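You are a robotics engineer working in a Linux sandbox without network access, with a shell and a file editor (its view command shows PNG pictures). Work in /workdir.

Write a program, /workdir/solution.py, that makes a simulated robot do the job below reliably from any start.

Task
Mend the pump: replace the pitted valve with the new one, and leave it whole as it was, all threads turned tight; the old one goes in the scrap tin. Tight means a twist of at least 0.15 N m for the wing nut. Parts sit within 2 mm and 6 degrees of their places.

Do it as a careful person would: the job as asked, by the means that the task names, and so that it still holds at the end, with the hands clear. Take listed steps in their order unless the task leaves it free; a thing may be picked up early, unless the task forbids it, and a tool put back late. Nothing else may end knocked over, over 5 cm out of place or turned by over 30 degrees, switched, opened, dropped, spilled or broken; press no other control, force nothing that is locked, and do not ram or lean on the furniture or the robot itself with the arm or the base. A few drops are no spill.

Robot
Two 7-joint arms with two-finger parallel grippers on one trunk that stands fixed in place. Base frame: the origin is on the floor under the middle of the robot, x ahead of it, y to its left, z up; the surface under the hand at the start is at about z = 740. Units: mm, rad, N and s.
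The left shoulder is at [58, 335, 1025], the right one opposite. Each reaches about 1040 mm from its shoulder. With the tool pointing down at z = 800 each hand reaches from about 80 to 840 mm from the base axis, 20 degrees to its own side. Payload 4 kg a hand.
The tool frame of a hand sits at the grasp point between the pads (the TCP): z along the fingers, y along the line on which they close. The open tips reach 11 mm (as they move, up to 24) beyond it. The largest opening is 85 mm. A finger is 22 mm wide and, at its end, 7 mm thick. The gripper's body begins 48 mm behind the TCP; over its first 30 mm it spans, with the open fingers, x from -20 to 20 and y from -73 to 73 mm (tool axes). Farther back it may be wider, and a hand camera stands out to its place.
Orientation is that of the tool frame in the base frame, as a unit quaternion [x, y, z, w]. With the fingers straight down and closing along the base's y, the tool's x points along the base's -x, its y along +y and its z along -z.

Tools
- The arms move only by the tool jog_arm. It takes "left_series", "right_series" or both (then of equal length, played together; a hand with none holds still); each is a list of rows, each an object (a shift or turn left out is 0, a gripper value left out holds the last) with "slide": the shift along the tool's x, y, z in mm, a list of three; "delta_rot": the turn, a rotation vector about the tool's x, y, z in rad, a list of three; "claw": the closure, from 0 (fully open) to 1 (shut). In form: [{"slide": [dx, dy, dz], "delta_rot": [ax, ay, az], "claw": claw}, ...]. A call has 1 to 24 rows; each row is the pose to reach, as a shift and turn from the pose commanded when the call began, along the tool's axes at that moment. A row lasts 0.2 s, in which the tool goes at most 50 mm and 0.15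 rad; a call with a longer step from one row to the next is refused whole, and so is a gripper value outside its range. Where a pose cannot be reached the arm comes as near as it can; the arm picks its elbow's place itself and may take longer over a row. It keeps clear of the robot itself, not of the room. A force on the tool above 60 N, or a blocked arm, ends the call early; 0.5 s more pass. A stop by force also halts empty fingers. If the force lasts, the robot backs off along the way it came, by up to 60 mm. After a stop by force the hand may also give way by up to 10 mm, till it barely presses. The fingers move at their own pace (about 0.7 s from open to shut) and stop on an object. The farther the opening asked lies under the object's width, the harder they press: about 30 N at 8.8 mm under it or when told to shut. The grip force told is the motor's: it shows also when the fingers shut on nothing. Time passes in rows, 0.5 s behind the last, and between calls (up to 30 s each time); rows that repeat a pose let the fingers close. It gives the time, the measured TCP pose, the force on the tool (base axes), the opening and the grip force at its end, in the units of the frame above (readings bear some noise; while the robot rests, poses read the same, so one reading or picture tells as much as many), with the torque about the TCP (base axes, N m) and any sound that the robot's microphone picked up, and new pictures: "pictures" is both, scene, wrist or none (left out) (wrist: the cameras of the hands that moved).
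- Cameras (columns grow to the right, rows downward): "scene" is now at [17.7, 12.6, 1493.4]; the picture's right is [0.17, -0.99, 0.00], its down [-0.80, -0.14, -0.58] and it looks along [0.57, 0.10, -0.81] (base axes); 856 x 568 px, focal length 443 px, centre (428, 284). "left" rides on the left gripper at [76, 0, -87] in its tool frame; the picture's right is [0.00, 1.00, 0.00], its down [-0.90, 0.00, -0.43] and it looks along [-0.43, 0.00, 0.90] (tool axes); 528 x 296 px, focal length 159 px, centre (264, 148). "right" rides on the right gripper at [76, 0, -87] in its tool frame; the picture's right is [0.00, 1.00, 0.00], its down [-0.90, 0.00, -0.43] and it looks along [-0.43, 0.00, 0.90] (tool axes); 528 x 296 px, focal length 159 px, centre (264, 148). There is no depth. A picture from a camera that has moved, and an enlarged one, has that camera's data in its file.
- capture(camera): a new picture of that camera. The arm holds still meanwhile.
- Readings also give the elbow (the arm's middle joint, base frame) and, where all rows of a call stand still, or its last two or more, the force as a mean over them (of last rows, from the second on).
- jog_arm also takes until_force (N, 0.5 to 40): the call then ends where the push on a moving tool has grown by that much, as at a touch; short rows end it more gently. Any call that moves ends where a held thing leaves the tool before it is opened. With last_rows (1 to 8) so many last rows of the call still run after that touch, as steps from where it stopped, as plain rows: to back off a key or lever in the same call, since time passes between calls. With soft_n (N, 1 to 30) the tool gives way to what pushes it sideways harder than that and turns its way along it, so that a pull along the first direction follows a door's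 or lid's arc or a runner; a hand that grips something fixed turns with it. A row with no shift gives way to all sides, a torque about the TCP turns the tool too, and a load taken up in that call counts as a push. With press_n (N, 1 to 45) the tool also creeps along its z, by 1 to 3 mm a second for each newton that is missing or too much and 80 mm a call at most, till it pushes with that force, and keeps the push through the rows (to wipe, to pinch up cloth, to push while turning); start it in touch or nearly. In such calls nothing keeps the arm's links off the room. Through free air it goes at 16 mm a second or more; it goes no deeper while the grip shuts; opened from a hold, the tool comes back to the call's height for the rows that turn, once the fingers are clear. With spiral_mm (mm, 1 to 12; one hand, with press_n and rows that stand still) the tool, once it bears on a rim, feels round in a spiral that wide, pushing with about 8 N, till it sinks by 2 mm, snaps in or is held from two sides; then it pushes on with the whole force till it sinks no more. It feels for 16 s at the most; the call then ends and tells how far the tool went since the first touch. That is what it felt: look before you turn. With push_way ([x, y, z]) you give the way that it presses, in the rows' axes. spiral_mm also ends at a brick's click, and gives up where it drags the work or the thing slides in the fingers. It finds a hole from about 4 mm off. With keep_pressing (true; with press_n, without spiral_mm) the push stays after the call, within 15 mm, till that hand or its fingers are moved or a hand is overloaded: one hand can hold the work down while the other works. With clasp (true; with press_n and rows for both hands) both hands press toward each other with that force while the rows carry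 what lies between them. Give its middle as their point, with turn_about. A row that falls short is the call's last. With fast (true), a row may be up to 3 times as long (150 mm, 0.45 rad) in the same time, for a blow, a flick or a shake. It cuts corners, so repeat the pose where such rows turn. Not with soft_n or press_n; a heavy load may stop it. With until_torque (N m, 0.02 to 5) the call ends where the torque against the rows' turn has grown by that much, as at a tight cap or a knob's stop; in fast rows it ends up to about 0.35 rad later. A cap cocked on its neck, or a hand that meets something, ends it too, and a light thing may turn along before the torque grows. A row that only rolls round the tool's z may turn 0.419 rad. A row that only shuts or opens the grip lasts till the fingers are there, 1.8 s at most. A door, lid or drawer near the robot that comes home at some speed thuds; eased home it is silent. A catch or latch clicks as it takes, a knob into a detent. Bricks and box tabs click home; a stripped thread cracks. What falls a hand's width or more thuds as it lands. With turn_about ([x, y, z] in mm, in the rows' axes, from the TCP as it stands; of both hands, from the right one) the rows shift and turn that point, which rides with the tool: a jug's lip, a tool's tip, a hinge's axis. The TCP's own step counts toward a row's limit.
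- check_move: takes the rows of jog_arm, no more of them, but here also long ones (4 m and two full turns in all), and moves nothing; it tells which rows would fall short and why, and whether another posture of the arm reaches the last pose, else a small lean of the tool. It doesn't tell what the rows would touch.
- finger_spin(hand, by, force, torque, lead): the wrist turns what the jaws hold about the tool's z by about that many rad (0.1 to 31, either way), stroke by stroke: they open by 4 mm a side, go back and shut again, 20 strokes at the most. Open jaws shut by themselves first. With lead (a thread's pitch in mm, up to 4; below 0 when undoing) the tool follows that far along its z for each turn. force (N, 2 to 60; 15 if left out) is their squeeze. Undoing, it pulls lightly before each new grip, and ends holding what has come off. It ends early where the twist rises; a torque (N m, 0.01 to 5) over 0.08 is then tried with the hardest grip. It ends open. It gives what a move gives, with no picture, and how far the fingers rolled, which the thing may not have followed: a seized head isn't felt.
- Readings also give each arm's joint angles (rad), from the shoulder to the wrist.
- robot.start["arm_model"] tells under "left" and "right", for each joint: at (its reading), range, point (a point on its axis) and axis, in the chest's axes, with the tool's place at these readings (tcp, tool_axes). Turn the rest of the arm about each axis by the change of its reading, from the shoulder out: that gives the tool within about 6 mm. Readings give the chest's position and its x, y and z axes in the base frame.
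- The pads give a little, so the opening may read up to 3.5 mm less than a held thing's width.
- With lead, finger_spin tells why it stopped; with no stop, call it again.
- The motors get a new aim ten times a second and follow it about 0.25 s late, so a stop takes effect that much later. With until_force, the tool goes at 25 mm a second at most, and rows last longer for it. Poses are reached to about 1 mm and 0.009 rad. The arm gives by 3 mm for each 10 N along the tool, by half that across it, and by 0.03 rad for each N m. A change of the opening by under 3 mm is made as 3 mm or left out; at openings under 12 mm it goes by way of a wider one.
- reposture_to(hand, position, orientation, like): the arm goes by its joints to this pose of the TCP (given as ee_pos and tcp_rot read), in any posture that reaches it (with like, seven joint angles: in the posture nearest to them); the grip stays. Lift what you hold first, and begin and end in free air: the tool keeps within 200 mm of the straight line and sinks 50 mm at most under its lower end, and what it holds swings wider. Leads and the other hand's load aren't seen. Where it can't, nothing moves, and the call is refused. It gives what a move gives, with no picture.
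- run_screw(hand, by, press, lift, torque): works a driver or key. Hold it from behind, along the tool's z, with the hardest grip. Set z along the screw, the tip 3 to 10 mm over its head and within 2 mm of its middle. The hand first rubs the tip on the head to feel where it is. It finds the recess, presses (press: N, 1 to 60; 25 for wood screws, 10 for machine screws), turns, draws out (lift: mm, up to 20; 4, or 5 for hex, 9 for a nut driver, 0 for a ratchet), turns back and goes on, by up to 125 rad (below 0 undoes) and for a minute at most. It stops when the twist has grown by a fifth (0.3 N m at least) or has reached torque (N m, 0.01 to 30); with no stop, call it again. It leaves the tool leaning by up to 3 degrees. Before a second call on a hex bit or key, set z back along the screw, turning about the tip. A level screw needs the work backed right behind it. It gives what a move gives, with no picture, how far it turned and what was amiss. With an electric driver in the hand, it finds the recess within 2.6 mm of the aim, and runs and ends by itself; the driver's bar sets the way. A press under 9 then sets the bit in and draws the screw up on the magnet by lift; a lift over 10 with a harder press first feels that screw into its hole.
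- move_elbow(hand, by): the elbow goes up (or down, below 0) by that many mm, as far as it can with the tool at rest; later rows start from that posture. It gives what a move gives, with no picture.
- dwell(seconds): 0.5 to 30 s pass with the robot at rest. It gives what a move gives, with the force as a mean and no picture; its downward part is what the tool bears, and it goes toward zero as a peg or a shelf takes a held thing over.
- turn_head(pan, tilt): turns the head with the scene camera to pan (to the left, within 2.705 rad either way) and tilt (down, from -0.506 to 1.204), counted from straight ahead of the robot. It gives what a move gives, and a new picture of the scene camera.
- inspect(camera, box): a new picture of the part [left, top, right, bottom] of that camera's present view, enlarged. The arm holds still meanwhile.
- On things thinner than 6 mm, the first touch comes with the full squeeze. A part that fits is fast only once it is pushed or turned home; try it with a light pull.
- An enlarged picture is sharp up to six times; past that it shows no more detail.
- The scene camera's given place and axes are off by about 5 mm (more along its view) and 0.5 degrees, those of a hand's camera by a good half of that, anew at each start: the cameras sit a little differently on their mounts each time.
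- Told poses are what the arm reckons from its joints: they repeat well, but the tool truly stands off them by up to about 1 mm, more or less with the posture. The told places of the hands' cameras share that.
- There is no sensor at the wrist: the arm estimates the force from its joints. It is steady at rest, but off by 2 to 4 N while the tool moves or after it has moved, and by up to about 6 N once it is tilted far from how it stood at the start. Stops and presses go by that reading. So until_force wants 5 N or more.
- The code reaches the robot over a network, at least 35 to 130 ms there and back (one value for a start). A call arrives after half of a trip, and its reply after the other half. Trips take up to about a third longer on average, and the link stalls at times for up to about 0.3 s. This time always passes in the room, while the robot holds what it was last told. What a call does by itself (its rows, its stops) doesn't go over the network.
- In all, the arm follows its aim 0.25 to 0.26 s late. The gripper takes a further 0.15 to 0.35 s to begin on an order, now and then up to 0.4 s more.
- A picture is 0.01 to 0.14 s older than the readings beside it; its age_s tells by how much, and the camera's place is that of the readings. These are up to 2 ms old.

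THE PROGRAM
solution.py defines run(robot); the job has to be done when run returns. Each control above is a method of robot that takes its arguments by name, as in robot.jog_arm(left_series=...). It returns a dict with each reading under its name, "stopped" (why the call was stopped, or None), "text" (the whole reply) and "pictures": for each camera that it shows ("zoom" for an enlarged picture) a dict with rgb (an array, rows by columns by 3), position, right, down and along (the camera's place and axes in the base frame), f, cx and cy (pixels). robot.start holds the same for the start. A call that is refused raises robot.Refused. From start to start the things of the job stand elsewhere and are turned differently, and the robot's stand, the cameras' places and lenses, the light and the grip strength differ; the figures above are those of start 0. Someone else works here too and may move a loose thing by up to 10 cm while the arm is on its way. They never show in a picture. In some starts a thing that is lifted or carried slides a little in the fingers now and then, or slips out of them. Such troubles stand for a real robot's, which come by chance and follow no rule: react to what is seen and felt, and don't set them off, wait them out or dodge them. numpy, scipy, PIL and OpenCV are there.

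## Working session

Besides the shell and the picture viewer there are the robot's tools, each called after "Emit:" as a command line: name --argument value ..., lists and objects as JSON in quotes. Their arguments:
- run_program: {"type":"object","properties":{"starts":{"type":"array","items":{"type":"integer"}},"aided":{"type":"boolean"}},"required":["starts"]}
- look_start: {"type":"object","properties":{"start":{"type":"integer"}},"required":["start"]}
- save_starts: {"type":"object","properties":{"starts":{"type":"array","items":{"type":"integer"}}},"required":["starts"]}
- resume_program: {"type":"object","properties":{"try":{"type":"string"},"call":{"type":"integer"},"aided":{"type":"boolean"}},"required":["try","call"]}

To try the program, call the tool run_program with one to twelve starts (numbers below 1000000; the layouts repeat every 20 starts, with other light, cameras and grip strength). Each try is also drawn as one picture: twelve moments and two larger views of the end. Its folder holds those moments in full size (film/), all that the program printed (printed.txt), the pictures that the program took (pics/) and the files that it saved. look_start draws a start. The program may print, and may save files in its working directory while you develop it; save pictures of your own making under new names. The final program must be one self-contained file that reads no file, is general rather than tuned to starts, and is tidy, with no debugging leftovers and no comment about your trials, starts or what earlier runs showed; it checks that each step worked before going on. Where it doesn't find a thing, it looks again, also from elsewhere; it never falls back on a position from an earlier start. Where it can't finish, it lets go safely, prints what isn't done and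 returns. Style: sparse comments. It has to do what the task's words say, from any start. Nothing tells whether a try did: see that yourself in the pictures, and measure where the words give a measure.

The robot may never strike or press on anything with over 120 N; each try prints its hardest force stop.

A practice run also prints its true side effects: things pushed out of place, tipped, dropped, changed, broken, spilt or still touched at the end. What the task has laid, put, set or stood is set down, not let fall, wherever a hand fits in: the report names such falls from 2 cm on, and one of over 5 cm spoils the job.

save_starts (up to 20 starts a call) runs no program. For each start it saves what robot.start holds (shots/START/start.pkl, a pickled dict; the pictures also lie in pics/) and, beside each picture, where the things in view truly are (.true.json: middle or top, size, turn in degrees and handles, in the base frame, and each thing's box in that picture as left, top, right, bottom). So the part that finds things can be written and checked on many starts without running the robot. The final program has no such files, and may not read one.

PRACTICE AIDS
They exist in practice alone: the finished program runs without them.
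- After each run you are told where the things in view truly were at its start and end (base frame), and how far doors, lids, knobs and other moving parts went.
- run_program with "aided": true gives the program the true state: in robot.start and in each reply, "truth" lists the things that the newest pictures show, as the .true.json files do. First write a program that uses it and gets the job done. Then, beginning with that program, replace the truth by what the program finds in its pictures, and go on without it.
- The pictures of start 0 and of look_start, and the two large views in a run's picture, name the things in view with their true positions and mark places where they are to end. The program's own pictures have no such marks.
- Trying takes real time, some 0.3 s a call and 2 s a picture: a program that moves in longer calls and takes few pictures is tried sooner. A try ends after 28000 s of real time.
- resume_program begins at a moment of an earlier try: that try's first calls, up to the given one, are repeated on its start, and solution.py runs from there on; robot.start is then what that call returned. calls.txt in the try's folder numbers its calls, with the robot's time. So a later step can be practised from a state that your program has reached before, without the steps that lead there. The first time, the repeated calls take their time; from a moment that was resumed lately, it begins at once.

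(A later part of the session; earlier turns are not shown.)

Emit:
run_program --starts '[81,84,85,86,90,91,100,102,107,113,115,117]' --aided true

```text
start 81: the program ran to its end; ended at 759 s after 369 calls; force stops 0; side effects: none; picture: runs/030_start81/film.png
truly, at the start (base frame, mm): new valve middle [565.0, 121.0, 773.0], turned 31.0 degrees; air vessel middle [515.0, 0.0, 838.0], turned -90.0 degrees; clamp bar middle [515.0, 0.0, 864.0], turned -90.0 degrees; wing nut middle [515.0, 40.0, 879.0], turned -90.0 degrees; wing nut middle [515.0, -40.0, 879.0], turned -90.0 degrees; pump tin top [580.0, -175.0, 759.0], turned -90.0 degrees; feed pump middle [545.0, 0.0, 817.0], turned -90.0 degrees; pump kit board middle [510.0, 0.0, 758.0], turned -90.0 degrees; safety valve middle [455.0, 315.0, 769.0], turned -90.0 degrees; grease cup middle [375.0, 315.0, 758.0], turned -90.0 degrees; engine lamp middle [453.0, 385.0, 773.0], turned -90.0 degrees; grease cup middle [375.0, 385.0, 758.0], turned -90.0 degrees; scrap tin middle [580.0, -175.0, 766.0], turned -90.0 degrees; carrying block middle [570.0, 395.0, 752.0], turned -90.0 degrees; whistle middle [455.0, 450.0, 777.0], turned -90.0 degrees
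truly, at the end (base frame, mm): new valve middle [619.0, 187.0, 767.0], turned 31.0 degrees; air vessel middle [479.0, 184.0, 782.0], turned -90.0 degrees; clamp bar middle [407.0, -24.0, 760.0], turned -90.0 degrees; wing nut middle [487.0, -116.0, 765.0], turned -86.0 degrees; wing nut middle [467.0, 116.0, 765.0], turned -88.0 degrees; pitted valve middle [581.0, -173.0, 777.0], turned 0.0 degrees; pump tin top [580.0, -175.0, 759.0], turned -90.0 degrees; whistle middle [455.0, 450.0, 777.0], turned -90.0 degrees; engine lamp middle [453.0, 385.0, 773.0], turned -90.0 degrees; engine lamp middle [373.0, 450.0, 773.0], turned -90.0 degrees; wooden tray middle [470.0, -420.0, 754.0], turned -90.0 degrees; carrying block middle [570.0, 395.0, 752.0], turned -90.0 degrees; grease cup middle [375.0, 385.0, 758.0], turned -90.0 degrees; safety valve middle [455.0, 315.0, 769.0], turned -90.0 degrees; grease cup middle [375.0, 315.0, 758.0], turned -90.0 degrees; duster middle [723.0, -410.0, 753.0], its own corners [[613.0, -308.0, 745.0], [623.0, -522.0, 741.0], [830.0, -538.0, 741.0], [834.0, -285.0, 741.0]], 37% lying open
[137] DROP clamp bar [  0.5  -0.5 142.6]
[138] Trouble: the clamp bar slipped out of the fingers.
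[233] DROP new valve [ -0.4  -0.3 184.2]
[234] Trouble: the new valve slipped out of the fingers.
[259] Trouble: something is in the way of the fingers at the new valve.
[275] Trouble: something is in the way of the fingers at the new valve.
[299] Trouble: the fingers cannot get at the new valve.
[307] Trouble: the fingers cannot get at the new valve.
[315] Trouble: the fingers cannot get at the new valve.
[323] Trouble: the fingers cannot get at the new valve.
[331] Trouble: the fingers cannot get at the new valve.
[339] Trouble: the fingers cannot get at the new valve.
[347] Trouble: the fingers cannot get at the new valve.
[355] Trouble: the fingers cannot get at the new valve.
[363] Trouble: the fingers cannot get at the new valve.
[369] Not done: fit the new valve; fit the air vessel; fit the clamp bar; tighten the left wing nut; tighten the right wing nut.

start 84: the program ran to its end; ended at 2131 s after 1256 calls; force stops 0; side effects: none; picture: runs/030_start84/film.png
truly, at the start (base frame, mm): new valve middle [600.0, 58.0, 773.0], turned -125.0 degrees; air vessel middle [665.0, -50.0, 838.0], turned -90.0 degrees; clamp bar middle [665.0, -50.0, 864.0], turned -90.0 degrees; wing nut middle [665.0, -10.0, 879.0], turned -90.0 degrees; wing nut middle [665.0, -90.0, 879.0], turned -90.0 degrees; pump tin top [730.0, -225.0, 759.0], turned -90.0 degrees; grease cup middle [525.0, 265.0, 758.0], turned -90.0 degrees; safety valve middle [605.0, 265.0, 769.0], turned -90.0 degrees; grease cup middle [525.0, 335.0, 758.0], turned -90.0 degrees; engine lamp middle [603.0, 335.0, 773.0], turned -90.0 degrees; engine lamp middle [523.0, 400.0, 773.0], turned -90.0 degrees; feed pump middle [695.0, -50.0, 817.0], turned -90.0 degrees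; pump kit board middle [660.0, -50.0, 758.0], turned -90.0 degrees; whistle middle [605.0, 400.0, 777.0], turned -90.0 degrees
truly, at the end (base frame, mm): new valve middle [710.0, -35.0, 816.0], turned -48.0 degrees; air vessel middle [710.0, -35.0, 838.0], turned -29.0 degrees; clamp bar middle [710.0, -35.0, 864.0], turned -21.0 degrees; wing nut middle [585.0, -6.0, 765.0], turned -90.0 degrees; wing nut middle [565.0, -78.0, 765.0], turned 88.0 degrees; pitted valve middle [729.0, -224.0, 777.0], turned -124.0 degrees; pump tin top [730.0, -225.0, 759.0], turned -90.0 degrees; engine lamp middle [523.0, 400.0, 773.0], turned -90.0 degrees; whistle middle [605.0, 400.0, 777.0], turned -90.0 degrees; grease cup middle [525.0, 335.0, 758.0], turned -90.0 degrees; wooden tray middle [620.0, -470.0, 754.0], turned -90.0 degrees; engine lamp middle [603.0, 335.0, 773.0], turned -90.0 degrees; grease cup middle [525.0, 265.0, 758.0], turned -90.0 degrees; safety valve middle [605.0, 265.0, 769.0], turned -90.0 degrees; carrying block middle [720.0, 345.0, 752.0], turned -90.0 degrees; scrap tin middle [730.0, -225.0, 766.0], turned -90.0 degrees
[178] DROP pitted valve [  0.6  -0.3 184.8]
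[179] Trouble: the pitted valve slipped out of the fingers.
[295] DROP left wing nut [  0.8  39.6 184.5]
[296] Trouble: the left wing nut slipped out of the fingers.
[327] Trouble: the fingers did not close on the left wing nut.
[346] Trouble: the left wing nut is not on its stud.
[382] Trouble: the fingers did not close on the left wing nut.
[405] DROP left wing nut [  1.7 142.4 184.4]
[406] Trouble: the left wing nut slipped out of the fingers.
[510] Trouble: the fingers did not close on the left wing nut.
[647] Trouble: the left wing nut cannot be brought to the pump.
[769] Trouble: the left wing nut cannot be brought to the pump.
[888] Trouble: the left wing nut cannot be brought to the pump.
[1007] Trouble: the left wing nut cannot be brought to the pump.
[1128] Trouble: the left wing nut cannot be brought to the pump.
[1249] Trouble: the left wing nut cannot be brought to the pump.
[1256] Not done: tighten the left wing nut; tighten the right wing nut.

start 85: the program ran to its end; ended at 1063 s after 506 calls; force stops 0; side effects: none; picture: runs/030_start85/film.png
truly, at the start (base frame, mm): new valve middle [491.0, 4.0, 773.0], turned 12.0 degrees; air vessel middle [565.0, -100.0, 838.0], turned -90.0 degrees; clamp bar middle [565.0, -100.0, 864.0], turned -90.0 degrees; wing nut middle [565.0, -60.0, 879.0], turned -90.0 degrees; wing nut middle [565.0, -140.0, 879.0], turned -90.0 degrees; pump tin top [630.0, -275.0, 759.0], turned -90.0 degrees; feed pump middle [595.0, -100.0, 817.0], turned -90.0 degrees; grease cup middle [425.0, 215.0, 758.0], turned -90.0 degrees; scrap tin middle [630.0, -275.0, 766.0], turned -90.0 degrees; pump kit board middle [560.0, -100.0, 758.0], turned -90.0 degrees; safety valve middle [505.0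, 215.0, 769.0], turned -90.0 degrees
truly, at the end (base frame, mm): new valve middle [565.0, -100.0, 816.0], turned -3.0 degrees; air vessel middle [566.0, -100.0, 838.0], turned -89.0 degrees; clamp bar middle [566.0, -100.0, 864.0], turned -90.0 degrees; wing nut middle [565.0, -60.0, 879.0], turned -36.0 degrees; wing nut middle [565.0, -140.0, 879.0], turned 91.0 degrees; pitted valve middle [632.0, -273.0, 777.0], turned -153.0 degrees; pump tin top [630.0, -275.0, 759.0], turned -90.0 degrees; whistle middle [505.0, 350.0, 777.0], turned -90.0 degrees; wooden tray middle [520.0, -520.0, 754.0], turned -90.0 degrees; engine lamp middle [423.0, 350.0, 773.0], turned -90.0 degrees; engine lamp middle [503.0, 285.0, 773.0], turned -90.0 degrees; grease cup middle [425.0, 285.0, 758.0], turned -90.0 degrees; carrying block middle [620.0, 295.0, 752.0], turned -90.0 degrees; scrap tin middle [630.0, -275.0, 766.0], turned -90.0 degrees; safety valve middle [505.0, 215.0, 769.0], turned -90.0 degrees; grease cup middle [425.0, 215.0, 758.0], turned -90.0 degrees
[177] DROP pitted valve [  40.2 -133.6  185.2]
[178] Trouble: the pitted valve slipped out of the fingers.
[232] DROP new valve [-74.4 103.5 184.6]
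[233] Trouble: the new valve slipped out of the fingers.
[275] Trouble: the air vessel is not where it was.
[415] DROP right wing nut [71.3 98.5 50.6]
[416] Trouble: the right wing nut slipped out of the fingers.
[506] The pump is mended.

start 86: the program ran to its end; ended at 1352 s after 606 calls; force stops 0; side effects: none; picture: runs/030_start86/film.png
truly, at the start (base frame, mm): new valve middle [619.0, 282.0, 754.0], turned 70.0 degrees; air vessel middle [515.0, 0.0, 838.0], turned -90.0 degrees; clamp bar middle [515.0, 0.0, 864.0], turned -90.0 degrees; wing nut middle [515.0, 40.0, 879.0], turned -90.0 degrees; wing nut middle [515.0, -40.0, 879.0], turned -90.0 degrees; pump tin top [580.0, -175.0, 759.0], turned -90.0 degrees; safety valve middle [455.0, 315.0, 769.0], turned -90.0 degrees; grease cup middle [375.0, 315.0, 758.0], turned -90.0 degrees; feed pump middle [545.0, 0.0, 817.0], turned -90.0 degrees; pump kit board middle [510.0, 0.0, 758.0], turned -90.0 degrees; engine lamp middle [453.0, 385.0, 773.0], turned -90.0 degrees; grease cup middle [375.0, 385.0, 758.0], turned -90.0 degrees; whistle middle [455.0, 450.0, 777.0], turned -90.0 degrees; carrying block middle [570.0, 395.0, 752.0], turned -90.0 degrees; engine lamp middle [373.0, 450.0, 773.0], turned -90.0 degrees
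truly, at the end (base frame, mm): new valve middle [516.0, 0.0, 816.0], turned 177.0 degrees; air vessel middle [516.0, -1.0, 838.0], turned -165.0 degrees; clamp bar middle [516.0, -1.0, 864.0], turned -90.0 degrees; wing nut middle [516.0, 39.0, 879.0], turned -99.0 degrees; wing nut middle [516.0, -41.0, 879.0], turned -95.0 degrees; pitted valve middle [580.0, -174.0, 777.0], turned 0.0 degrees; pump tin top [580.0, -175.0, 759.0], turned -90.0 degrees; whistle middle [455.0, 450.0, 777.0], turned -90.0 degrees; engine lamp middle [453.0, 385.0, 773.0], turned -90.0 degrees; engine lamp middle [373.0, 450.0, 773.0], turned -90.0 degrees; wooden tray middle [470.0, -420.0, 754.0], turned -90.0 degrees; carrying block middle [570.0, 396.0, 752.0], turned -90.0 degrees; grease cup middle [375.0, 385.0, 758.0], turned -90.0 degrees; safety valve middle [455.0, 315.0, 769.0], turned -90.0 degrees; grease cup middle [375.0, 315.0, 758.0], turned -90.0 degrees; duster middle [723.0, -410.0, 753.0], its own corners [[613.0, -308.0, 745.0], [622.0, -523.0, 741.0], [830.0, -538.0, 741.0], [834.0, -285.0, 741.0]], 37% lying open
[211] DROP air vessel [ -79.8 -102.8  184.9]
[212] Trouble: the air vessel slipped out of the fingers.
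[330] DROP clamp bar [-103.7   27.2  117.4]
[331] Trouble: the clamp bar slipped out of the fingers.
[359] Trouble: the fingers did not close on the clamp bar.
[417] DROP left wing nut [ 48.2 112.9 163.2]
[418] Trouble: the left wing nut slipped out of the fingers.
[515] Trouble: the right wing nut slipped out of the fingers.
[606] The pump is mended.

start 90: the program ran to its end; ended at 1378 s after 643 calls; force stops 0; side effects: none; picture: runs/030_start90/film.png
truly, at the start (base frame, mm): new valve middle [704.0, 148.0, 773.0], turned 76.0 degrees; air vessel middle [565.0, 50.0, 838.0], turned -90.0 degrees; clamp bar middle [565.0, 50.0, 864.0], turned -90.0 degrees; wing nut middle [565.0, 90.0, 879.0], turned -90.0 degrees; wing nut middle [565.0, 10.0, 879.0], turned -90.0 degrees; pump tin top [630.0, -125.0, 759.0], turned -90.0 degrees; scrap tin middle [630.0, -125.0, 766.0], turned -90.0 degrees; feed pump middle [595.0, 50.0, 817.0], turned -90.0 degrees; pump kit board middle [560.0, 50.0, 758.0], turned -90.0 degrees; grease cup middle [425.0, 365.0, 758.0], turned -90.0 degrees; wooden tray middle [520.0, -370.0, 754.0], turned -90.0 degrees; safety valve middle [505.0, 365.0, 769.0], turned -90.0 degrees
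truly, at the end (base frame, mm): new valve middle [565.0, 50.0, 816.0], turned 173.0 degrees; air vessel middle [566.0, 50.0, 838.0], turned -95.0 degrees; clamp bar middle [566.0, 50.0, 864.0], turned -90.0 degrees; wing nut middle [566.0, 90.0, 879.0], turned 96.0 degrees; wing nut middle [565.0, 10.0, 879.0], turned 89.0 degrees; pitted valve middle [641.0, -124.0, 772.0], turned 0.0 degrees; pump tin top [630.0, -125.0, 759.0], turned -90.0 degrees; whistle middle [505.0, 500.0, 777.0], turned -90.0 degrees; engine lamp middle [503.0, 435.0, 773.0], turned -90.0 degrees; engine lamp middle [423.0, 500.0, 773.0], turned -90.0 degrees; grease cup middle [425.0, 435.0, 758.0], turned -90.0 degrees; safety valve middle [505.0, 365.0, 769.0], turned -90.0 degrees; grease cup middle [425.0, 365.0, 758.0], turned -90.0 degrees; wooden tray middle [520.0, -370.0, 754.0], turned -90.0 degrees; carrying block middle [620.0, 445.0, 752.0], turned -90.0 degrees; duster middle [773.0, -360.0, 753.0], its own corners [[663.0, -258.0, 745.0], [672.0, -473.0, 741.0], [880.0, -488.0, 741.0], [884.0, -235.0, 741.0]], 37% lying open
[125] DROP right wing nut [-11.6 -83.7 185. ]
[126] Trouble: the right wing nut slipped out of the fingers.
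[161] DROP right wing nut [-32.5 118.7 185.4]
[162] Trouble: the right wing nut slipped out of the fingers.
[237] Trouble: the right wing nut had to be dragged into the open.
[255] Trouble: the right wing nut had to be dragged into the open.
[322] Trouble: the air vessel slipped out of the fingers.
[368] Trouble: the pitted valve slipped out of the fingers.
[400] DROP pitted valve [ 10.9   3.7 184.4]
[401] Trouble: the pitted valve slipped out of the fingers.
[643] The pump is mended.

start 91: the program ran to its end; ended at 989 s after 533 calls; force stops 0; side effects: pump worn was dropped, not set down; picture: runs/030_start91/film.png
truly, at the start (base frame, mm): new valve middle [464.0, 147.0, 773.0], turned -162.0 degrees; air vessel middle [465.0, -50.0, 838.0], turned -90.0 degrees; clamp bar middle [465.0, -50.0, 864.0], turned -90.0 degrees; wing nut middle [465.0, -10.0, 879.0], turned -90.0 degrees; wing nut middle [465.0, -90.0, 879.0], turned -90.0 degrees; pump tin top [530.0, -225.0, 759.0], turned -90.0 degrees; scrap tin middle [530.0, -225.0, 766.0], turned -90.0 degrees; feed pump middle [495.0, -50.0, 817.0], turned -90.0 degrees; pump kit board middle [460.0, -50.0, 758.0], turned -90.0 degrees; safety valve middle [405.0, 265.0, 769.0], turned -90.0 degrees; grease cup middle [325.0, 265.0, 758.0], turned -90.0 degrees; wooden tray middle [420.0, -470.0, 754.0], turned -90.0 degrees; engine lamp middle [403.0, 335.0, 773.0], turned -90.0 degrees
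truly, at the end (base frame, mm): 
[134] Trouble: the clamp bar slipped out of the fingers.
[158] DROP clamp bar [-104.1   27.4  184.6]
[159] Trouble: the clamp bar slipped out of the fingers.
[219] DROP pitted valve [  67.3 -220.5  184.7]
[220] Trouble: the pitted valve slipped out of the fingers.
[244] Trouble: something is in the way of the fingers at the pitted valve.
[264] Trouble: something is in the way of the fingers at the pitted valve.
[299] Trouble: the pitted valve is not where it was.
[350] Trouble: the fingers did not close on the pitted valve.
[378] Trouble: something is in the way of the fingers at the pitted valve.
[415] Trouble: the fingers cannot get at the pitted valve.
[432] Trouble: the right arm did not get through.
[468] Trouble: the fingers cannot get at the pitted valve.
[486] Trouble: the right arm did not get through.
[504] Trouble: the right arm did not get through.
[523] Trouble: the right arm did not get through.
[526] Trouble: the right arm did not get through.
[533] Not done: put the pitted valve in the scrap tin; fit the new valve; fit the air vessel; fit the clamp bar; tighten the left wing nut; tighten the right wing nut.

start 100: the program ran to its end; ended at 1043 s after 521 calls; force stops 0; side effects: none; picture: runs/030_start100/film.png
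truly, at the start (base frame, mm): new valve middle [721.0, 251.0, 773.0], turned -132.0 degrees; air vessel middle [615.0, 50.0, 838.0], turned -90.0 degrees; clamp bar middle [615.0, 50.0, 864.0], turned -90.0 degrees; wing nut middle [615.0, 90.0, 879.0], turned -90.0 degrees; wing nut middle [615.0, 10.0, 879.0], turned -90.0 degrees; pump tin top [625.0, -89.0, 759.0], turned -86.0 degrees; grease cup middle [475.0, 365.0, 758.0], turned -90.0 degrees; safety valve middle [555.0, 365.0, 769.0], turned -90.0 degrees; feed pump middle [645.0, 50.0, 817.0], turned -90.0 degrees; pump kit board middle [610.0, 50.0, 758.0], turned -90.0 degrees; grease cup middle [475.0, 435.0, 758.0], turned -90.0 degrees; scrap tin middle [625.0, -89.0, 766.0], turned -86.0 degrees; engine lamp middle [553.0, 435.0, 773.0], turned -90.0 degrees
truly, at the end (base frame, mm): new valve middle [616.0, 49.0, 816.0], turned 51.0 degrees; air vessel middle [616.0, 49.0, 838.0], turned -92.0 degrees; clamp bar middle [616.0, 49.0, 864.0], turned -90.0 degrees; wing nut middle [616.0, 90.0, 879.0], turned 88.0 degrees; wing nut middle [616.0, 10.0, 879.0], turned 90.0 degrees; pitted valve middle [627.0, -81.0, 772.0], turned -90.0 degrees; pump tin top [625.0, -89.0, 759.0], turned -86.0 degrees; engine lamp middle [473.0, 500.0, 773.0], turned -90.0 degrees; whistle middle [555.0, 500.0, 777.0], turned -90.0 degrees; grease cup middle [475.0, 435.0, 758.0], turned -90.0 degrees; engine lamp middle [553.0, 435.0, 773.0], turned -90.0 degrees; grease cup middle [475.0, 365.0, 758.0], turned -90.0 degrees; safety valve middle [555.0, 365.0, 769.0], turned -90.0 degrees; wooden tray middle [570.0, -370.0, 754.0], turned -90.0 degrees; carrying block middle [670.0, 445.0, 752.0], turned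 -90.0 degrees; duster middle [823.0, -360.0, 753.0], its own corners [[713.0, -258.0, 745.0], [723.0, -472.0, 741.0], [930.0, -488.0, 741.0], [934.0, -235.0, 741.0]], 37% lying open
[127] DROP right wing nut [-51.6 112.2  81.5]
[128] Trouble: the right wing nut slipped out of the fingers.
[213] DROP pitted valve [  0.2   0.4 184.5]
[214] Trouble: the pitted valve slipped out of the fingers.
[278] DROP new valve [ -0.4  -1.1 184.4]
[279] Trouble: the new valve slipped out of the fingers.
[521] The pump is mended.

start 102: the program ran to its end; ended at 1187 s after 528 calls; force stops 0; side effects: none; picture: runs/030_start102/film.png
truly, at the start (base frame, mm): new valve middle [449.0, 229.0, 773.0], turned 159.0 degrees; air vessel middle [465.0, 0.0, 838.0], turned -90.0 degrees; clamp bar middle [465.0, 0.0, 864.0], turned -90.0 degrees; wing nut middle [465.0, 40.0, 879.0], turned -90.0 degrees; wing nut middle [465.0, -40.0, 879.0], turned -90.0 degrees; pump tin top [530.0, -175.0, 759.0], turned -90.0 degrees; scrap tin middle [530.0, -175.0, 766.0], turned -90.0 degrees; safety valve middle [405.0, 315.0, 769.0], turned -90.0 degrees; feed pump middle [495.0, 0.0, 817.0], turned -90.0 degrees; grease cup middle [325.0, 315.0, 758.0], turned -90.0 degrees; pump kit board middle [460.0, 0.0, 758.0], turned -90.0 degrees; engine lamp middle [403.0, 385.0, 773.0], turned -90.0 degrees; grease cup middle [325.0, 385.0, 758.0], turned -90.0 degrees; carrying block middle [520.0, 395.0, 752.0], turned -90.0 degrees; whistle middle [405.0, 450.0, 777.0], turned -90.0 degrees; wooden tray middle [420.0, -420.0, 754.0], turned -90.0 degrees
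truly, at the end (base frame, mm): new valve middle [466.0, -1.0, 816.0], turned 164.0 degrees; air vessel middle [466.0, -1.0, 838.0], turned -82.0 degrees; clamp bar middle [465.0, -1.0, 864.0], turned -90.0 degrees; wing nut middle [466.0, 39.0, 879.0], turned 75.0 degrees; wing nut middle [465.0, -41.0, 879.0], turned 138.0 degrees; pitted valve middle [529.0, -174.0, 777.0], turned -1.0 degrees; pump tin top [530.0, -176.0, 759.0], turned -90.0 degrees; whistle middle [405.0, 450.0, 777.0], turned -90.0 degrees; engine lamp middle [403.0, 385.0, 773.0], turned -90.0 degrees; carrying block middle [520.0, 395.0, 752.0], turned -90.0 degrees; wooden tray middle [420.0, -420.0, 754.0], turned -90.0 degrees; engine lamp middle [323.0, 450.0, 773.0], turned -90.0 degrees; safety valve middle [405.0, 315.0, 769.0], turned -90.0 degrees; grease cup middle [325.0, 385.0, 758.0], turned -90.0 degrees; duster middle [673.0, -410.0, 753.0], its own corners [[563.0, -308.0, 745.0], [572.0, -523.0, 741.0], [780.0, -538.0, 741.0], [784.0, -285.0, 741.0]], 37% lying open; grease cup middle [325.0, 315.0, 758.0], turned -90.0 degrees
[245] DROP clamp bar [-44.6 136.  118.4]
[246] Trouble: the clamp bar slipped out of the fingers.
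[280] DROP clamp bar [-45.8  22.6 184.6]
[281] Trouble: the clamp bar slipped out of the fingers.
[317] DROP clamp bar [-19.6 127.7 184.8]
[318] Trouble: the clamp bar slipped out of the fingers.
[528] The pump is mended.

start 107: the program ran to its end; ended at 959 s after 518 calls; force stops 0; side effects: none; picture: runs/030_start107/film.png
truly, at the start (base frame, mm): new valve middle [553.0, 71.0, 767.0], turned -105.0 degrees; air vessel middle [565.0, -100.0, 838.0], turned -90.0 degrees; clamp bar middle [565.0, -100.0, 864.0], turned -90.0 degrees; wing nut middle [565.0, -60.0, 879.0], turned -90.0 degrees; wing nut middle [565.0, -140.0, 879.0], turned -90.0 degrees; pump tin top [575.0, -239.0, 759.0], turned 7.0 degrees; scrap tin middle [575.0, -239.0, 766.0], turned 7.0 degrees; grease cup middle [425.0, 215.0, 758.0], turned -90.0 degrees; safety valve middle [505.0, 215.0, 769.0], turned -90.0 degrees; wooden tray middle [520.0, -520.0, 754.0], turned -90.0 degrees; grease cup middle [425.0, 285.0, 758.0], turned -90.0 degrees; feed pump middle [595.0, -100.0, 817.0], turned -90.0 degrees
truly, at the end (base frame, mm): new valve middle [566.0, -99.0, 816.0], turned -151.0 degrees; air vessel middle [565.0, -99.0, 838.0], turned -83.0 degrees; clamp bar middle [565.0, -99.0, 864.0], turned -90.0 degrees; wing nut middle [566.0, -59.0, 879.0], turned -43.0 degrees; wing nut middle [565.0, -139.0, 879.0], turned 145.0 degrees; pitted valve middle [577.0, -236.0, 777.0], turned 0.0 degrees; pump tin top [575.0, -238.0, 759.0], turned 7.0 degrees; whistle middle [505.0, 350.0, 777.0], turned -90.0 degrees; wooden tray middle [520.0, -520.0, 754.0], turned -90.0 degrees; engine lamp middle [423.0, 350.0, 773.0], turned -90.0 degrees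; engine lamp middle [503.0, 285.0, 773.0], turned -90.0 degrees; grease cup middle [425.0, 285.0, 758.0], turned -90.0 degrees; carrying block middle [620.0, 295.0, 752.0], turned -90.0 degrees; safety valve middle [505.0, 215.0, 769.0], turned -90.0 degrees; scrap tin middle [575.0, -238.0, 766.0], turned 7.0 degrees; grease cup middle [425.0, 215.0, 758.0], turned -90.0 degrees
[30] DROP new valve [-20.8 171.1 117.7]
[31] Trouble: the new valve slipped out of the fingers.
[60] DROP new valve [ 68.1  95.4 184.8]
[61] Trouble: the new valve slipped out of the fingers.
[264] DROP air vessel [  0.1  -0.1 112.3]
[518] The pump is mended.

start 113: the program ran to its end; ended at 1129 s after 502 calls; force stops 0; side effects: none; picture: runs/030_start113/film.png
truly, at the start (base frame, mm): new valve middle [618.0, 229.0, 761.0], turned 150.0 degrees; air vessel middle [465.0, 50.0, 838.0], turned -90.0 degrees; clamp bar middle [465.0, 50.0, 864.0], turned -90.0 degrees; wing nut middle [465.0, 90.0, 879.0], turned -90.0 degrees; wing nut middle [465.0, 10.0, 879.0], turned -90.0 degrees; pump tin top [530.0, -125.0, 759.0], turned -90.0 degrees; scrap tin middle [530.0, -125.0, 766.0], turned -90.0 degrees; feed pump middle [495.0, 50.0, 817.0], turned -90.0 degrees; pump kit board middle [460.0, 50.0, 758.0], turned -90.0 degrees; safety valve middle [405.0, 365.0, 769.0], turned -90.0 degrees; wooden tray middle [420.0, -370.0, 754.0], turned -90.0 degrees; grease cup middle [325.0, 365.0, 758.0], turned -90.0 degrees; engine lamp middle [403.0, 435.0, 773.0], turned -90.0 degrees
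truly, at the end (base frame, mm): new valve middle [466.0, 49.0, 816.0], turned -118.0 degrees; air vessel middle [465.0, 49.0, 838.0], turned -103.0 degrees; clamp bar middle [465.0, 49.0, 864.0], turned -90.0 degrees; wing nut middle [466.0, 89.0, 879.0], turned 78.0 degrees; wing nut middle [465.0, 9.0, 879.0], turned 73.0 degrees; pitted valve middle [530.0, -124.0, 777.0], turned 0.0 degrees; pump tin top [530.0, -125.0, 759.0], turned -90.0 degrees; whistle middle [405.0, 500.0, 777.0], turned -90.0 degrees; engine lamp middle [403.0, 435.0, 773.0], turned -90.0 degrees; carrying block middle [520.0, 445.0, 752.0], turned -90.0 degrees; safety valve middle [405.0, 365.0, 769.0], turned -90.0 degrees; wooden tray middle [420.0, -370.0, 754.0], turned -90.0 degrees; engine lamp middle [323.0, 500.0, 773.0], turned -90.0 degrees; grease cup middle [325.0, 435.0, 758.0], turned -90.0 degrees; grease cup middle [325.0, 365.0, 758.0], turned -90.0 degrees; duster middle [673.0, -360.0, 753.0], its own corners [[563.0, -258.0, 745.0], [573.0, -472.0, 741.0], [780.0, -488.0, 741.0], [784.0, -235.0, 741.0]], 37% lying open
[225] DROP air vessel [-44.8 104.  160.3]
[226] Trouble: the air vessel slipped out of the fingers.
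[275] DROP clamp bar [-103.9  -28.6   51.8]
[276] Trouble: the clamp bar slipped out of the fingers.
[312] DROP clamp bar [ -0.1  -1.7 184.8]
[313] Trouble: the clamp bar slipped out of the fingers.
[502] The pump is mended.

start 115: the program ran to its end; ended at 991 s after 459 calls; force stops 0; side effects: none; picture: runs/030_start115/film.png
truly, at the start (base frame, mm): new valve middle [578.0, 28.0, 773.0], turned -11.0 degrees; air vessel middle [565.0, -100.0, 838.0], turned -90.0 degrees; clamp bar middle [565.0, -100.0, 864.0], turned -90.0 degrees; wing nut middle [565.0, -60.0, 879.0], turned -90.0 degrees; wing nut middle [565.0, -140.0, 879.0], turned -90.0 degrees; pump tin top [630.0, -275.0, 759.0], turned -90.0 degrees; grease cup middle [425.0, 215.0, 758.0], turned -90.0 degrees; safety valve middle [505.0, 215.0, 769.0], turned -90.0 degrees; feed pump middle [595.0, -100.0, 817.0], turned -90.0 degrees; grease cup middle [425.0, 285.0, 758.0], turned -90.0 degrees
truly, at the end (base frame, mm): new valve middle [566.0, -99.0, 816.0], turned -1.0 degrees; air vessel middle [566.0, -99.0, 838.0], turned -88.0 degrees; clamp bar middle [566.0, -99.0, 864.0], turned 90.0 degrees; wing nut middle [566.0, -59.0, 879.0], turned -26.0 degrees; wing nut middle [566.0, -139.0, 879.0], turned -41.0 degrees; pitted valve middle [632.0, -272.0, 777.0], turned 0.0 degrees; pump tin top [630.0, -275.0, 759.0], turned -90.0 degrees; whistle middle [505.0, 350.0, 777.0], turned -90.0 degrees; wooden tray middle [520.0, -520.0, 754.0], turned -90.0 degrees; engine lamp middle [423.0, 350.0, 773.0], turned -90.0 degrees; engine lamp middle [503.0, 285.0, 773.0], turned -90.0 degrees; grease cup middle [425.0, 285.0, 758.0], turned -90.0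 degrees; carrying block middle [620.0, 295.0, 752.0], turned -90.0 degrees; scrap tin middle [630.0, -275.0, 766.0], turned -90.0 degrees; safety valve middle [505.0, 215.0, 769.0], turned -90.0 degrees; grease cup middle [425.0, 215.0, 758.0], turned -90.0 degrees
[135] DROP clamp bar [  0.1   0.4 151. ]
[136] Trouble: the clamp bar slipped out of the fingers.
[270] DROP clamp bar [  0.3   0.9 184.7]
[271] Trouble: the clamp bar slipped out of the fingers.
[317] DROP left wing nut [ 80.3  98.6 162.2]
[318] Trouble: the left wing nut slipped out of the fingers.
[459] The pump is mended.

start 117: the program ran to its end; ended at 720 s after 435 calls; force stops 0; side effects: none; picture: runs/030_start117/film.png
truly, at the start (base frame, mm): new valve middle [633.0, 130.0, 773.0], turned 162.0 degrees; air vessel middle [515.0, -100.0, 838.0], turned -90.0 degrees; clamp bar middle [515.0, -100.0, 864.0], turned -90.0 degrees; wing nut middle [515.0, -60.0, 879.0], turned -90.0 degrees; wing nut middle [515.0, -140.0, 879.0], turned -90.0 degrees; pump tin top [580.0, -275.0, 759.0], turned -90.0 degrees; safety valve middle [455.0, 215.0, 769.0], turned -90.0 degrees; grease cup middle [375.0, 215.0, 758.0], turned -90.0 degrees; engine lamp middle [453.0, 285.0, 773.0], turned -90.0 degrees; grease cup middle [375.0, 285.0, 758.0], turned -90.0 degrees; whistle middle [455.0, 350.0, 777.0], turned -90.0 degrees; engine lamp middle [373.0, 350.0, 773.0], turned -90.0 degrees; carrying block middle [570.0, 295.0, 752.0], turned -90.0 degrees; feed pump middle [545.0, -100.0, 817.0], turned -90.0 degrees; pump kit board middle [510.0, -100.0, 758.0], turned -90.0 degrees; scrap tin middle [580.0, -275.0, 766.0], turned -90.0 degrees
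truly, at the end (base frame, mm): new valve middle [633.0, 130.0, 773.0], turned 162.0 degrees; air vessel middle [516.0, -100.0, 838.0], turned -90.0 degrees; clamp bar middle [516.0, -100.0, 864.0], turned -90.0 degrees; wing nut middle [515.0, 16.0, 765.0], turned -85.0 degrees; wing nut middle [774.0, 60.0, 748.0], turned 81.0 degrees; pump tin top [580.0, -275.0, 759.0], turned -90.0 degrees; whistle middle [455.0, 350.0, 777.0], turned -90.0 degrees; wooden tray middle [470.0, -520.0, 754.0], turned -90.0 degrees; engine lamp middle [373.0, 350.0, 773.0], turned -90.0 degrees; engine lamp middle [453.0, 285.0, 773.0], turned -90.0 degrees; carrying block middle [570.0, 295.0, 752.0], turned -90.0 degrees; grease cup middle [375.0, 285.0, 758.0], turned -90.0 degrees; scrap tin middle [580.0, -275.0, 766.0], turned -90.0 degrees; safety valve middle [455.0, 215.0, 769.0], turned -90.0 degrees; duster middle [723.0, -510.0, 753.0], its own corners [[613.0, -408.0, 745.0], [623.0, -622.0, 741.0], [830.0, -638.0, 741.0], [834.0, -385.0, 741.0]], 37% lying open; grease cup middle [375.0, 215.0, 758.0], turned -90.0 degrees
[121] DROP right wing nut [ 71.6 104.  101.9]
[122] Trouble: the right wing nut slipped out of the fingers.
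[160] Trouble: the fingers cannot get at the right wing nut.
[187] Trouble: the fingers cannot get at the right wing nut.
[214] Trouble: the fingers cannot get at the right wing nut.
[241] Trouble: the fingers cannot get at the right wing nut.
[268] Trouble: the fingers cannot get at the right wing nut.
[294] Trouble: the fingers cannot get at the right wing nut.
[321] Trouble: the fingers cannot get at the right wing nut.
[348] Trouble: the fingers cannot get at the right wing nut.
[375] Trouble: the fingers cannot get at the right wing nut.
[400] Trouble: the fingers cannot get at the right wing nut.
[426] Trouble: the fingers cannot get at the right wing nut.
[435] Not done: take the right wing nut off; take the clamp bar off; take the air vessel off; put the pitted valve in the scrap tin; fit the new valve; fit the air vessel; fit the clamp bar; tighten the left wing nut; tighten the right wing nut.
```

```bash
cd /workdir; ls; ls dev; wc -l dev/p*.py; cat dev/b.sh; cat dev/lg.sh; cat dev/x6.py
```

```text
dev
old
pics
runs
shots
solution.py
start0
D.json
b.sh
ba.py
bench.py
dbg.py
dbg2.py
e1.py
e2.py
e3.py
e4.py
e5.py
e6.py
e7.py
e8.py
e9.py
lg.sh
lib0.py
m0.py
m1.py
m2.py
p0_head.py
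p1_shapes.py
p1b_models.py
p2_vision.py
p2b_things.py
p3_hand.py
p4_job.py
tile.py
v.py
w.py
x1.py
x2.py
x3.py
x4.py
x5.py
x6.py
   66 dev/p0_head.py
  106 dev/p1_shapes.py
   72 dev/p1b_models.py
  157 dev/p2_vision.py
  197 dev/p2b_things.py
  249 dev/p3_hand.py
  710 dev/p4_job.py
 1557 total
#!/bin/bash
cd /workdir/dev
cat p0_head.py p1_shapes.py p1b_models.py p2_vision.py p2b_things.py p3_hand.py p4_job.py > ../solution.py
if [ "$1" != final ]; then cat dbg2.py $1 >> ../solution.py; fi
python3 -m pyflakes ../solution.py 2>/dev/null; python3 -c "import ast;ast.parse(open('/workdir/solution.py').read())"; wc -l ../solution.py
#!/bin/bash
# lg.sh RUN_startS a b [m]
awk -v a=$2 -v b=$3 '$1>=a && $1<=b' /workdir/runs/$1/log.txt | if [ -z "$4" ]; then grep -v "^ *[0-9]* *[0-9.]* *\. "; else sed 's/ q [-0-9. ]* e[0-9]*//'; fi | grep -v "check_move every\| -> True\| take \| bring \| recover\| close_on\| best_pick\| see \| visit " | sed 's/  */ /g; s/stopped in row \([0-9]*\) ([a-z]* hand): the force on the tool changed.*/TOUCH \1/; s/ cpu [0-9.]*//' | cut -c1-190
def experiment(robot):
    rng = np.random.default_rng(int(abs(sum(robot.start['left_ee_pos']) * 10 + sum(robot.start['right_ee_pos']) * 10)))
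    plan = dict(n=0, wait=None, drops=set(rng.choice(12, 3, replace=False).tolist()))
    _clasp, _play = Hand.clasp, Hand.play
    def clasp(self, part, square):
        _clasp(self, part, square)
        plan['wait'] = int(rng.choice([0, 1, 1, 1, 2, 2, 3])) if plan['n'] in plan['drops'] else None
        plan['n'] += 1
    def play(self, rows, touching=False, **options):
        far = np.linalg.norm(rows[-1].get('slide', 0)) > 15
        if self.part and far and plan['wait'] is not None:
            plan['wait'] -= 1
            if plan['wait'] < 0:
                plan['wait'] = None
                part, self.part = self.part, None
                k = int(rng.integers(len(rows)))
                claw = 1 - min(self.width + 14, 85) / 85
                rows = rows[:k] + [{**r, 'claw': claw} for r in rows[k:k + 3]]
                _play(self, rows, True)
                _play(self, [{'claw': claw}] * 3, True)
                builtins.print('[%d] DROP' % D['calls'], part.name, self.at[:3, 3] - D['job'].middle)
                log('DROP', part.name)
                self.part = part
                return _play(self, [{'claw': 1}], True)
        return _play(self, rows, touching, **options)
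    Hand.clasp, Hand.play = clasp, play
    _run(robot)
```

```bash
cd /workdir; cat dev/p0_head.py dev/p1_shapes.py dev/p1b_models.py
```

```text
"""Mend the feed pump: take it apart, swap the pitted valve for the new one and rebuild it."""
from collections import namedtuple
from itertools import product

import cv2
import numpy as np
from scipy.spatial import KDTree
from scipy.spatial.transform import Rotation

PI = np.pi
UP = np.array([0.0, 0.0, 1.0])


# ---------------------------------------------------------------- poses (4 x 4, mm)

def pose(at=(0, 0, 0), turn=(0, 0, 0)):
    M = np.eye(4)
    M[:3, :3] = Rotation.from_rotvec(np.array(turn, float)).as_matrix()
    M[:3, 3] = at
    return M


def shift(x=0.0, y=0.0, z=0.0):
    return pose((x, y, z))


def spin(angle):
    return pose(turn=(0, 0, angle))


def pitch(angle):
    return pose(turn=(0, angle, 0))


def inv(M):
    return np.linalg.inv(M)


def apply(M, points):
    return np.asarray(points, float) @ M[:3, :3].T + M[:3, 3]


def rotvec(M):
    return Rotation.from_matrix(M[:3, :3]).as_rotvec()


def unit(v):
    return v / (np.linalg.norm(v, axis=-1, keepdims=True) + 1e-9)


def wrap(angle, period=2 * PI):
    return (angle + period / 2) % period - period / 2


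def heading(v):
    return np.arctan2(v[1], v[0])


def tilt(M):
    return np.arccos(np.clip(M[2, 2], -1, 1))


def gap(a, b):
    return float(np.linalg.norm(np.asarray(a)[:2] - np.asarray(b)[:2]))


# ---------------------------------------------------------------- shapes

def segment(a, b, step):
    a, b = np.array(a, float), np.array(b, float)
    n = max(1, int(round(np.linalg.norm(b - a) / step)))
    return np.hstack([a + np.outer((np.arange(n) + 0.5) / n, b - a), np.tile(unit(b - a), (n, 1))])


def circle(r, z, step, x=0.0):
    a = np.linspace(0, 2 * PI, max(12, int(2 * PI * r / step)), endpoint=False)
    c, s = np.cos(a), np.sin(a)
    return np.column_stack([x + r * c, r * s, z + 0 * a, -s, c, 0 * a])


class Lathe:
    """Solid of revolution, from (radius, height) profiles of its outside and its hollow."""

    def __init__(self, outer, hollow=None, rings=None):
        self.outer = np.array(outer, float)
        self.hollow = np.array(hollow, float) if hollow else None
        self.rings = list(outer) + list(hollow or []) if rings is None else rings
        r, z = self.outer[:, 0].max(), self.outer[:, 1]
        self.low, self.high = np.array([-r, -r, z[0]]), np.array([r, r, z[-1]])

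    def edges(self, eye, step):
        out = [circle(r, z, step) for r, z in self.rings]
        grazing = []
        for (r0, z0), (r1, z1) in zip(self.outer, self.outer[1:]):
            if z1 - z0 > 1.2:
                c = (r0 + (r1 - r0) / (z1 - z0) * (eye[2] - z0)) / max(np.hypot(*eye[:2]), 1e-6)
                a = np.arccos(np.clip(c, -1, 1))
                if grazing and (r0, z0) not in self.rings:
                    grazing += [(r0, b, z0) for b in np.linspace(grazing[-1][1], a, 6)[1:-1]]
                grazing += [(r0, a, z0), (r1, a, z1)]
        for side in (-1, 1):
            line = [(r * np.cos(heading(eye) + side * a), r * np.sin(heading(eye) + side * a), z) for r, a, z in grazing]
            out += [segment(p, q, step) for p, q, g, h in zip(line, line[1:], grazing, grazing[1:])
                    if p != q and 0 < g[1] + h[1] < 2 * PI]
        return np.vstack(out) if out else np.zeros((0, 6))

    def holds(self, P, grow):
        solid = r < np.interp(P[:, 2], self.outer[:, 1], self.outer[:, 0]) + grow
        if self.hollow is not None:
            solid &= r > np.interp(P[:, 2], self.hollow[:, 1], self.hollow[:, 0], left=-9) - grow
        return solid


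class Prism:
    """Convex polygon (counter-clockwise) drawn out along z, with round holes along its x axis."""

    def __init__(self, corners, z0, z1, holes=(), upright_edges=True):
        self.corners = np.array(corners, float)
        self.next = np.roll(self.corners, -1, axis=0)
        self.holes, self.upright_edges = holes, upright_edges
        self.normals = unit((self.next - self.corners) @ [[0, -1], [1, 0]])
        self.reach = (self.normals * self.corners).sum(1)
        self.low, self.high = np.append(self.corners.min(0), z0), np.append(self.corners.max(0), z1)

    def edges(self, eye, step):
        levels = self.low[2], self.high[2]
        out = [segment((*a, z), (*b, z), step) for a, b in zip(self.corners, self.next) for z in levels]
        if self.upright_edges:
            out += [segment((*a, levels[0]), (*a, levels[1]), step) for a in self.corners]
        out += [circle(r, z, step, x) for x, r in self.holes for z in levels]
        return np.vstack(out)

    def holds(self, P, grow):
        solid = (P[:, :2] @ self.normals.T < self.reach + grow).all(1)
        for x, r in self.holes:
            solid &= np.hypot(P[:, 0] - x, P[:, 1]) > r - grow
        return solid


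def box(x0, x1, y0, y1, z0, z1):
    return Prism([(x0, y0), (x1, y0), (x1, y1), (x0, y1)], z0, z1)


def rounded(x, y, r):
    return [(sx * (x - r) + r * np.cos(a), sy * (y - r) + r * np.sin(a))
            for k, (sx, sy) in enumerate([(1, 1), (-1, 1), (-1, -1), (1, -1)])
            for a in np.linspace(k * PI / 2, (k + 1) * PI / 2, 4)]


def placed(body, M):
    """A body is a list of (shape, pose)."""
    return [(shape, M @ L) for shape, L in body]


def hidden(points, eye, body, grow):
    """Which points the body hides from the eye."""
    out = np.zeros(len(points), bool)
    for shape, M in body:
        P, E = apply(inv(M), points), apply(inv(M), eye)
        ray = unit(E - P) + 1e-9
        t0, t1 = (shape.low - grow - P) / ray, (shape.high + grow - P) / ray
        enter = np.maximum(np.minimum(t0, t1).max(1), 0.3)
        leave = np.minimum(np.maximum(t0, t1).min(1), np.linalg.norm(E - P, axis=1))
        k = np.flatnonzero((enter < leave) & ~out)
        if len(k):
            t = enter[k, None] + (leave - enter)[k, None] * np.linspace(0.01, 0.99, 16) ** 1.5
            Q = P[k, None] + t[..., None] * ray[k, None]
            out[k] = shape.holds(Q.reshape(-1, 3), grow).reshape(len(k), -1).any(1)
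    return out


# ---------------------------------------------------------------- the things, each with its origin under its middle

HERE = np.eye(4)
ON_EDGE = pose(turn=(PI / 2, 0, 0))
STUDS = (40, -40)

WING = Prism([(7.9, 0.3), (15.9, 11.5), (17, 18.3), (12.5, 19.9), (6.1, 9.7)], -2, 2)
NUT = [(Lathe([(8, 0.5), (8, 9.5), (7.5, 10)], [(4.3, 0), (4.3, 9.2), (5.1, 10)]), HERE),
       (WING, ON_EDGE), (WING, spin(PI) @ ON_EDGE)]
BAR = [(Prism(rounded(53, 11, 7.8), 0.7, 9.3, [(-40, 4.3), (0, 5.3), (40, 4.3)], False), HERE)]
VESSEL = [(Lathe([(20, 0.4), (20, 7.6), (19.6, 8)], rings=[(20, 0.4), (19.8, 7.8)]), HERE),
          (Lathe([(18, 8), (18, 30), (17.5, 35), (16, 40), (13.6, 44.5), (10.4, 47), (4.5, 48.3)],
                 rings=[(18, 8), (18, 30)]), HERE),
          (Lathe([(4.5, 48.3), (4.5, 54.2), (3.7, 55)]), HERE)]
VALVE = [(Lathe([(6.4, 0), (7.9, 1.5), (7.9, 13)]), HERE),
         (Lathe([(12.3, 13), (13, 13.7), (13, 17.1), (12.3, 17.9)]), HERE),
         (Lathe([(6, 17.9), (6, 35), (5, 36)]), HERE)]

PLATE = [(Prism(rounded(85, 70, 4), 0, 9.3, (), False), shift(30))]
BARREL = [(Lathe([(24.5, 10), (24.5, 61.6)], [(8.3, 42), (8.3, 54.8), (9.5, 56), (20.7, 56.01), (20.7, 61.7)],
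                 [(24.5, 10), (24.5, 61.6), (8.3, 54.8), (9.5, 56), (20.7, 56.01), (20.7, 61.7)]), HERE)]
PIPES = [(Lathe([(13.9, 22), (13.9, 72)], rings=[(13.9, 72)]), shift(z=31) @ pitch(PI / 2)),
         (Lathe([(5.9, 24), (5.9, 35)], rings=[]), shift(z=26) @ pitch(-PI / 2))]
POST = [(Lathe([(10, 10), (10, 21)]), HERE), (Lathe([(6.9, 21), (6.9, 103.5)]), HERE),
        (Lathe([(4, 103.5), (4, 122.1), (3.1, 123)]), HERE)]
PUMP = PLATE + BARREL + PIPES + placed(POST, shift(y=STUDS[0])) + placed(POST, shift(y=STUDS[1]))
PISTON = [(Lathe([(17, 72), (17, 84), (7, 85), (7, 115)]), shift(z=31) @ pitch(PI / 2)),
          (Lathe([(9, 35), (9, 47), (4, 48), (4, 56)]), shift(z=26) @ pitch(-PI / 2))]
TIN = [(Prism(rounded(49 - d, 41.5 - d, 8 - d), z0, z1, (), False), HERE)
       for d, z0, z1 in ((1, 1.5, 20), (0, 20, 21), (2, 21, 21.5))]


PLAY = 16  # how much wider than a part the fingers open


def fingertip(width):
    """How far the fingers reach beyond the TCP."""
    return np.sqrt(57.2 ** 2 - (width / 2 - 5.9) ** 2) - 33.4


def pads(width):
    y, z = width / 2, fingertip(width) - 3.1
    rubber = [(-10.9, z - 34.3), (10.9, z - 34.3), (10.9, z), (9, z + 2.2), (6, z + 3.1), (-6, z + 3.1), (-9, z + 2.2), (-10.9, z)]
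    finger = [(Prism(rubber, -y - 1.55, -y, (), False), ON_EDGE), (box(-10.9, 10.9, y + 1.55, y + 6.65, z - 34.3, z), HERE)]
    return finger + placed(finger, spin(PI))


def knuckles(width):
    y, z = width / 2, fingertip(width)
    finger = [(box(-8, 8, y + 7.5, y + 15, z - 45, z - 8), HERE), (box(-13, 13, y + 2, y + 32, -70, z - 41), HERE)]
    return finger + placed(finger, spin(PI))


def gripper(width, opening):
    """Boxes round the fingers between two openings, their links, the body, the wrist and the camera."""
    y, out, tip = width / 2, opening / 2, fingertip(width)
    fingers = [box(-x, x, *sorted((side * y, side * y1)), z0, z1) for side in (-1, 1) for x, y1, z0, z1 in (
        (11, out + 7, -18, tip), (8, out + 15, -18, tip - 8), (13, out + 32, -40, -18))]
    body = 50 + 0.54 * out
    return fingers + [box(-20, 20, -body, body, -78, -40), box(-45, 45, -48, 48, -350, -78),
                      box(45, 100, -22, 22, -125, -80)]


def skeleton(blocks):
    return np.vstack([block.edges(None, 8)[:, :3] for block in blocks])


def clearance(T, blocks, points):
    P = apply(inv(T), points)
    return min(np.linalg.norm(P - np.clip(P, block.low, block.high), axis=1).min() for block in blocks)
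```

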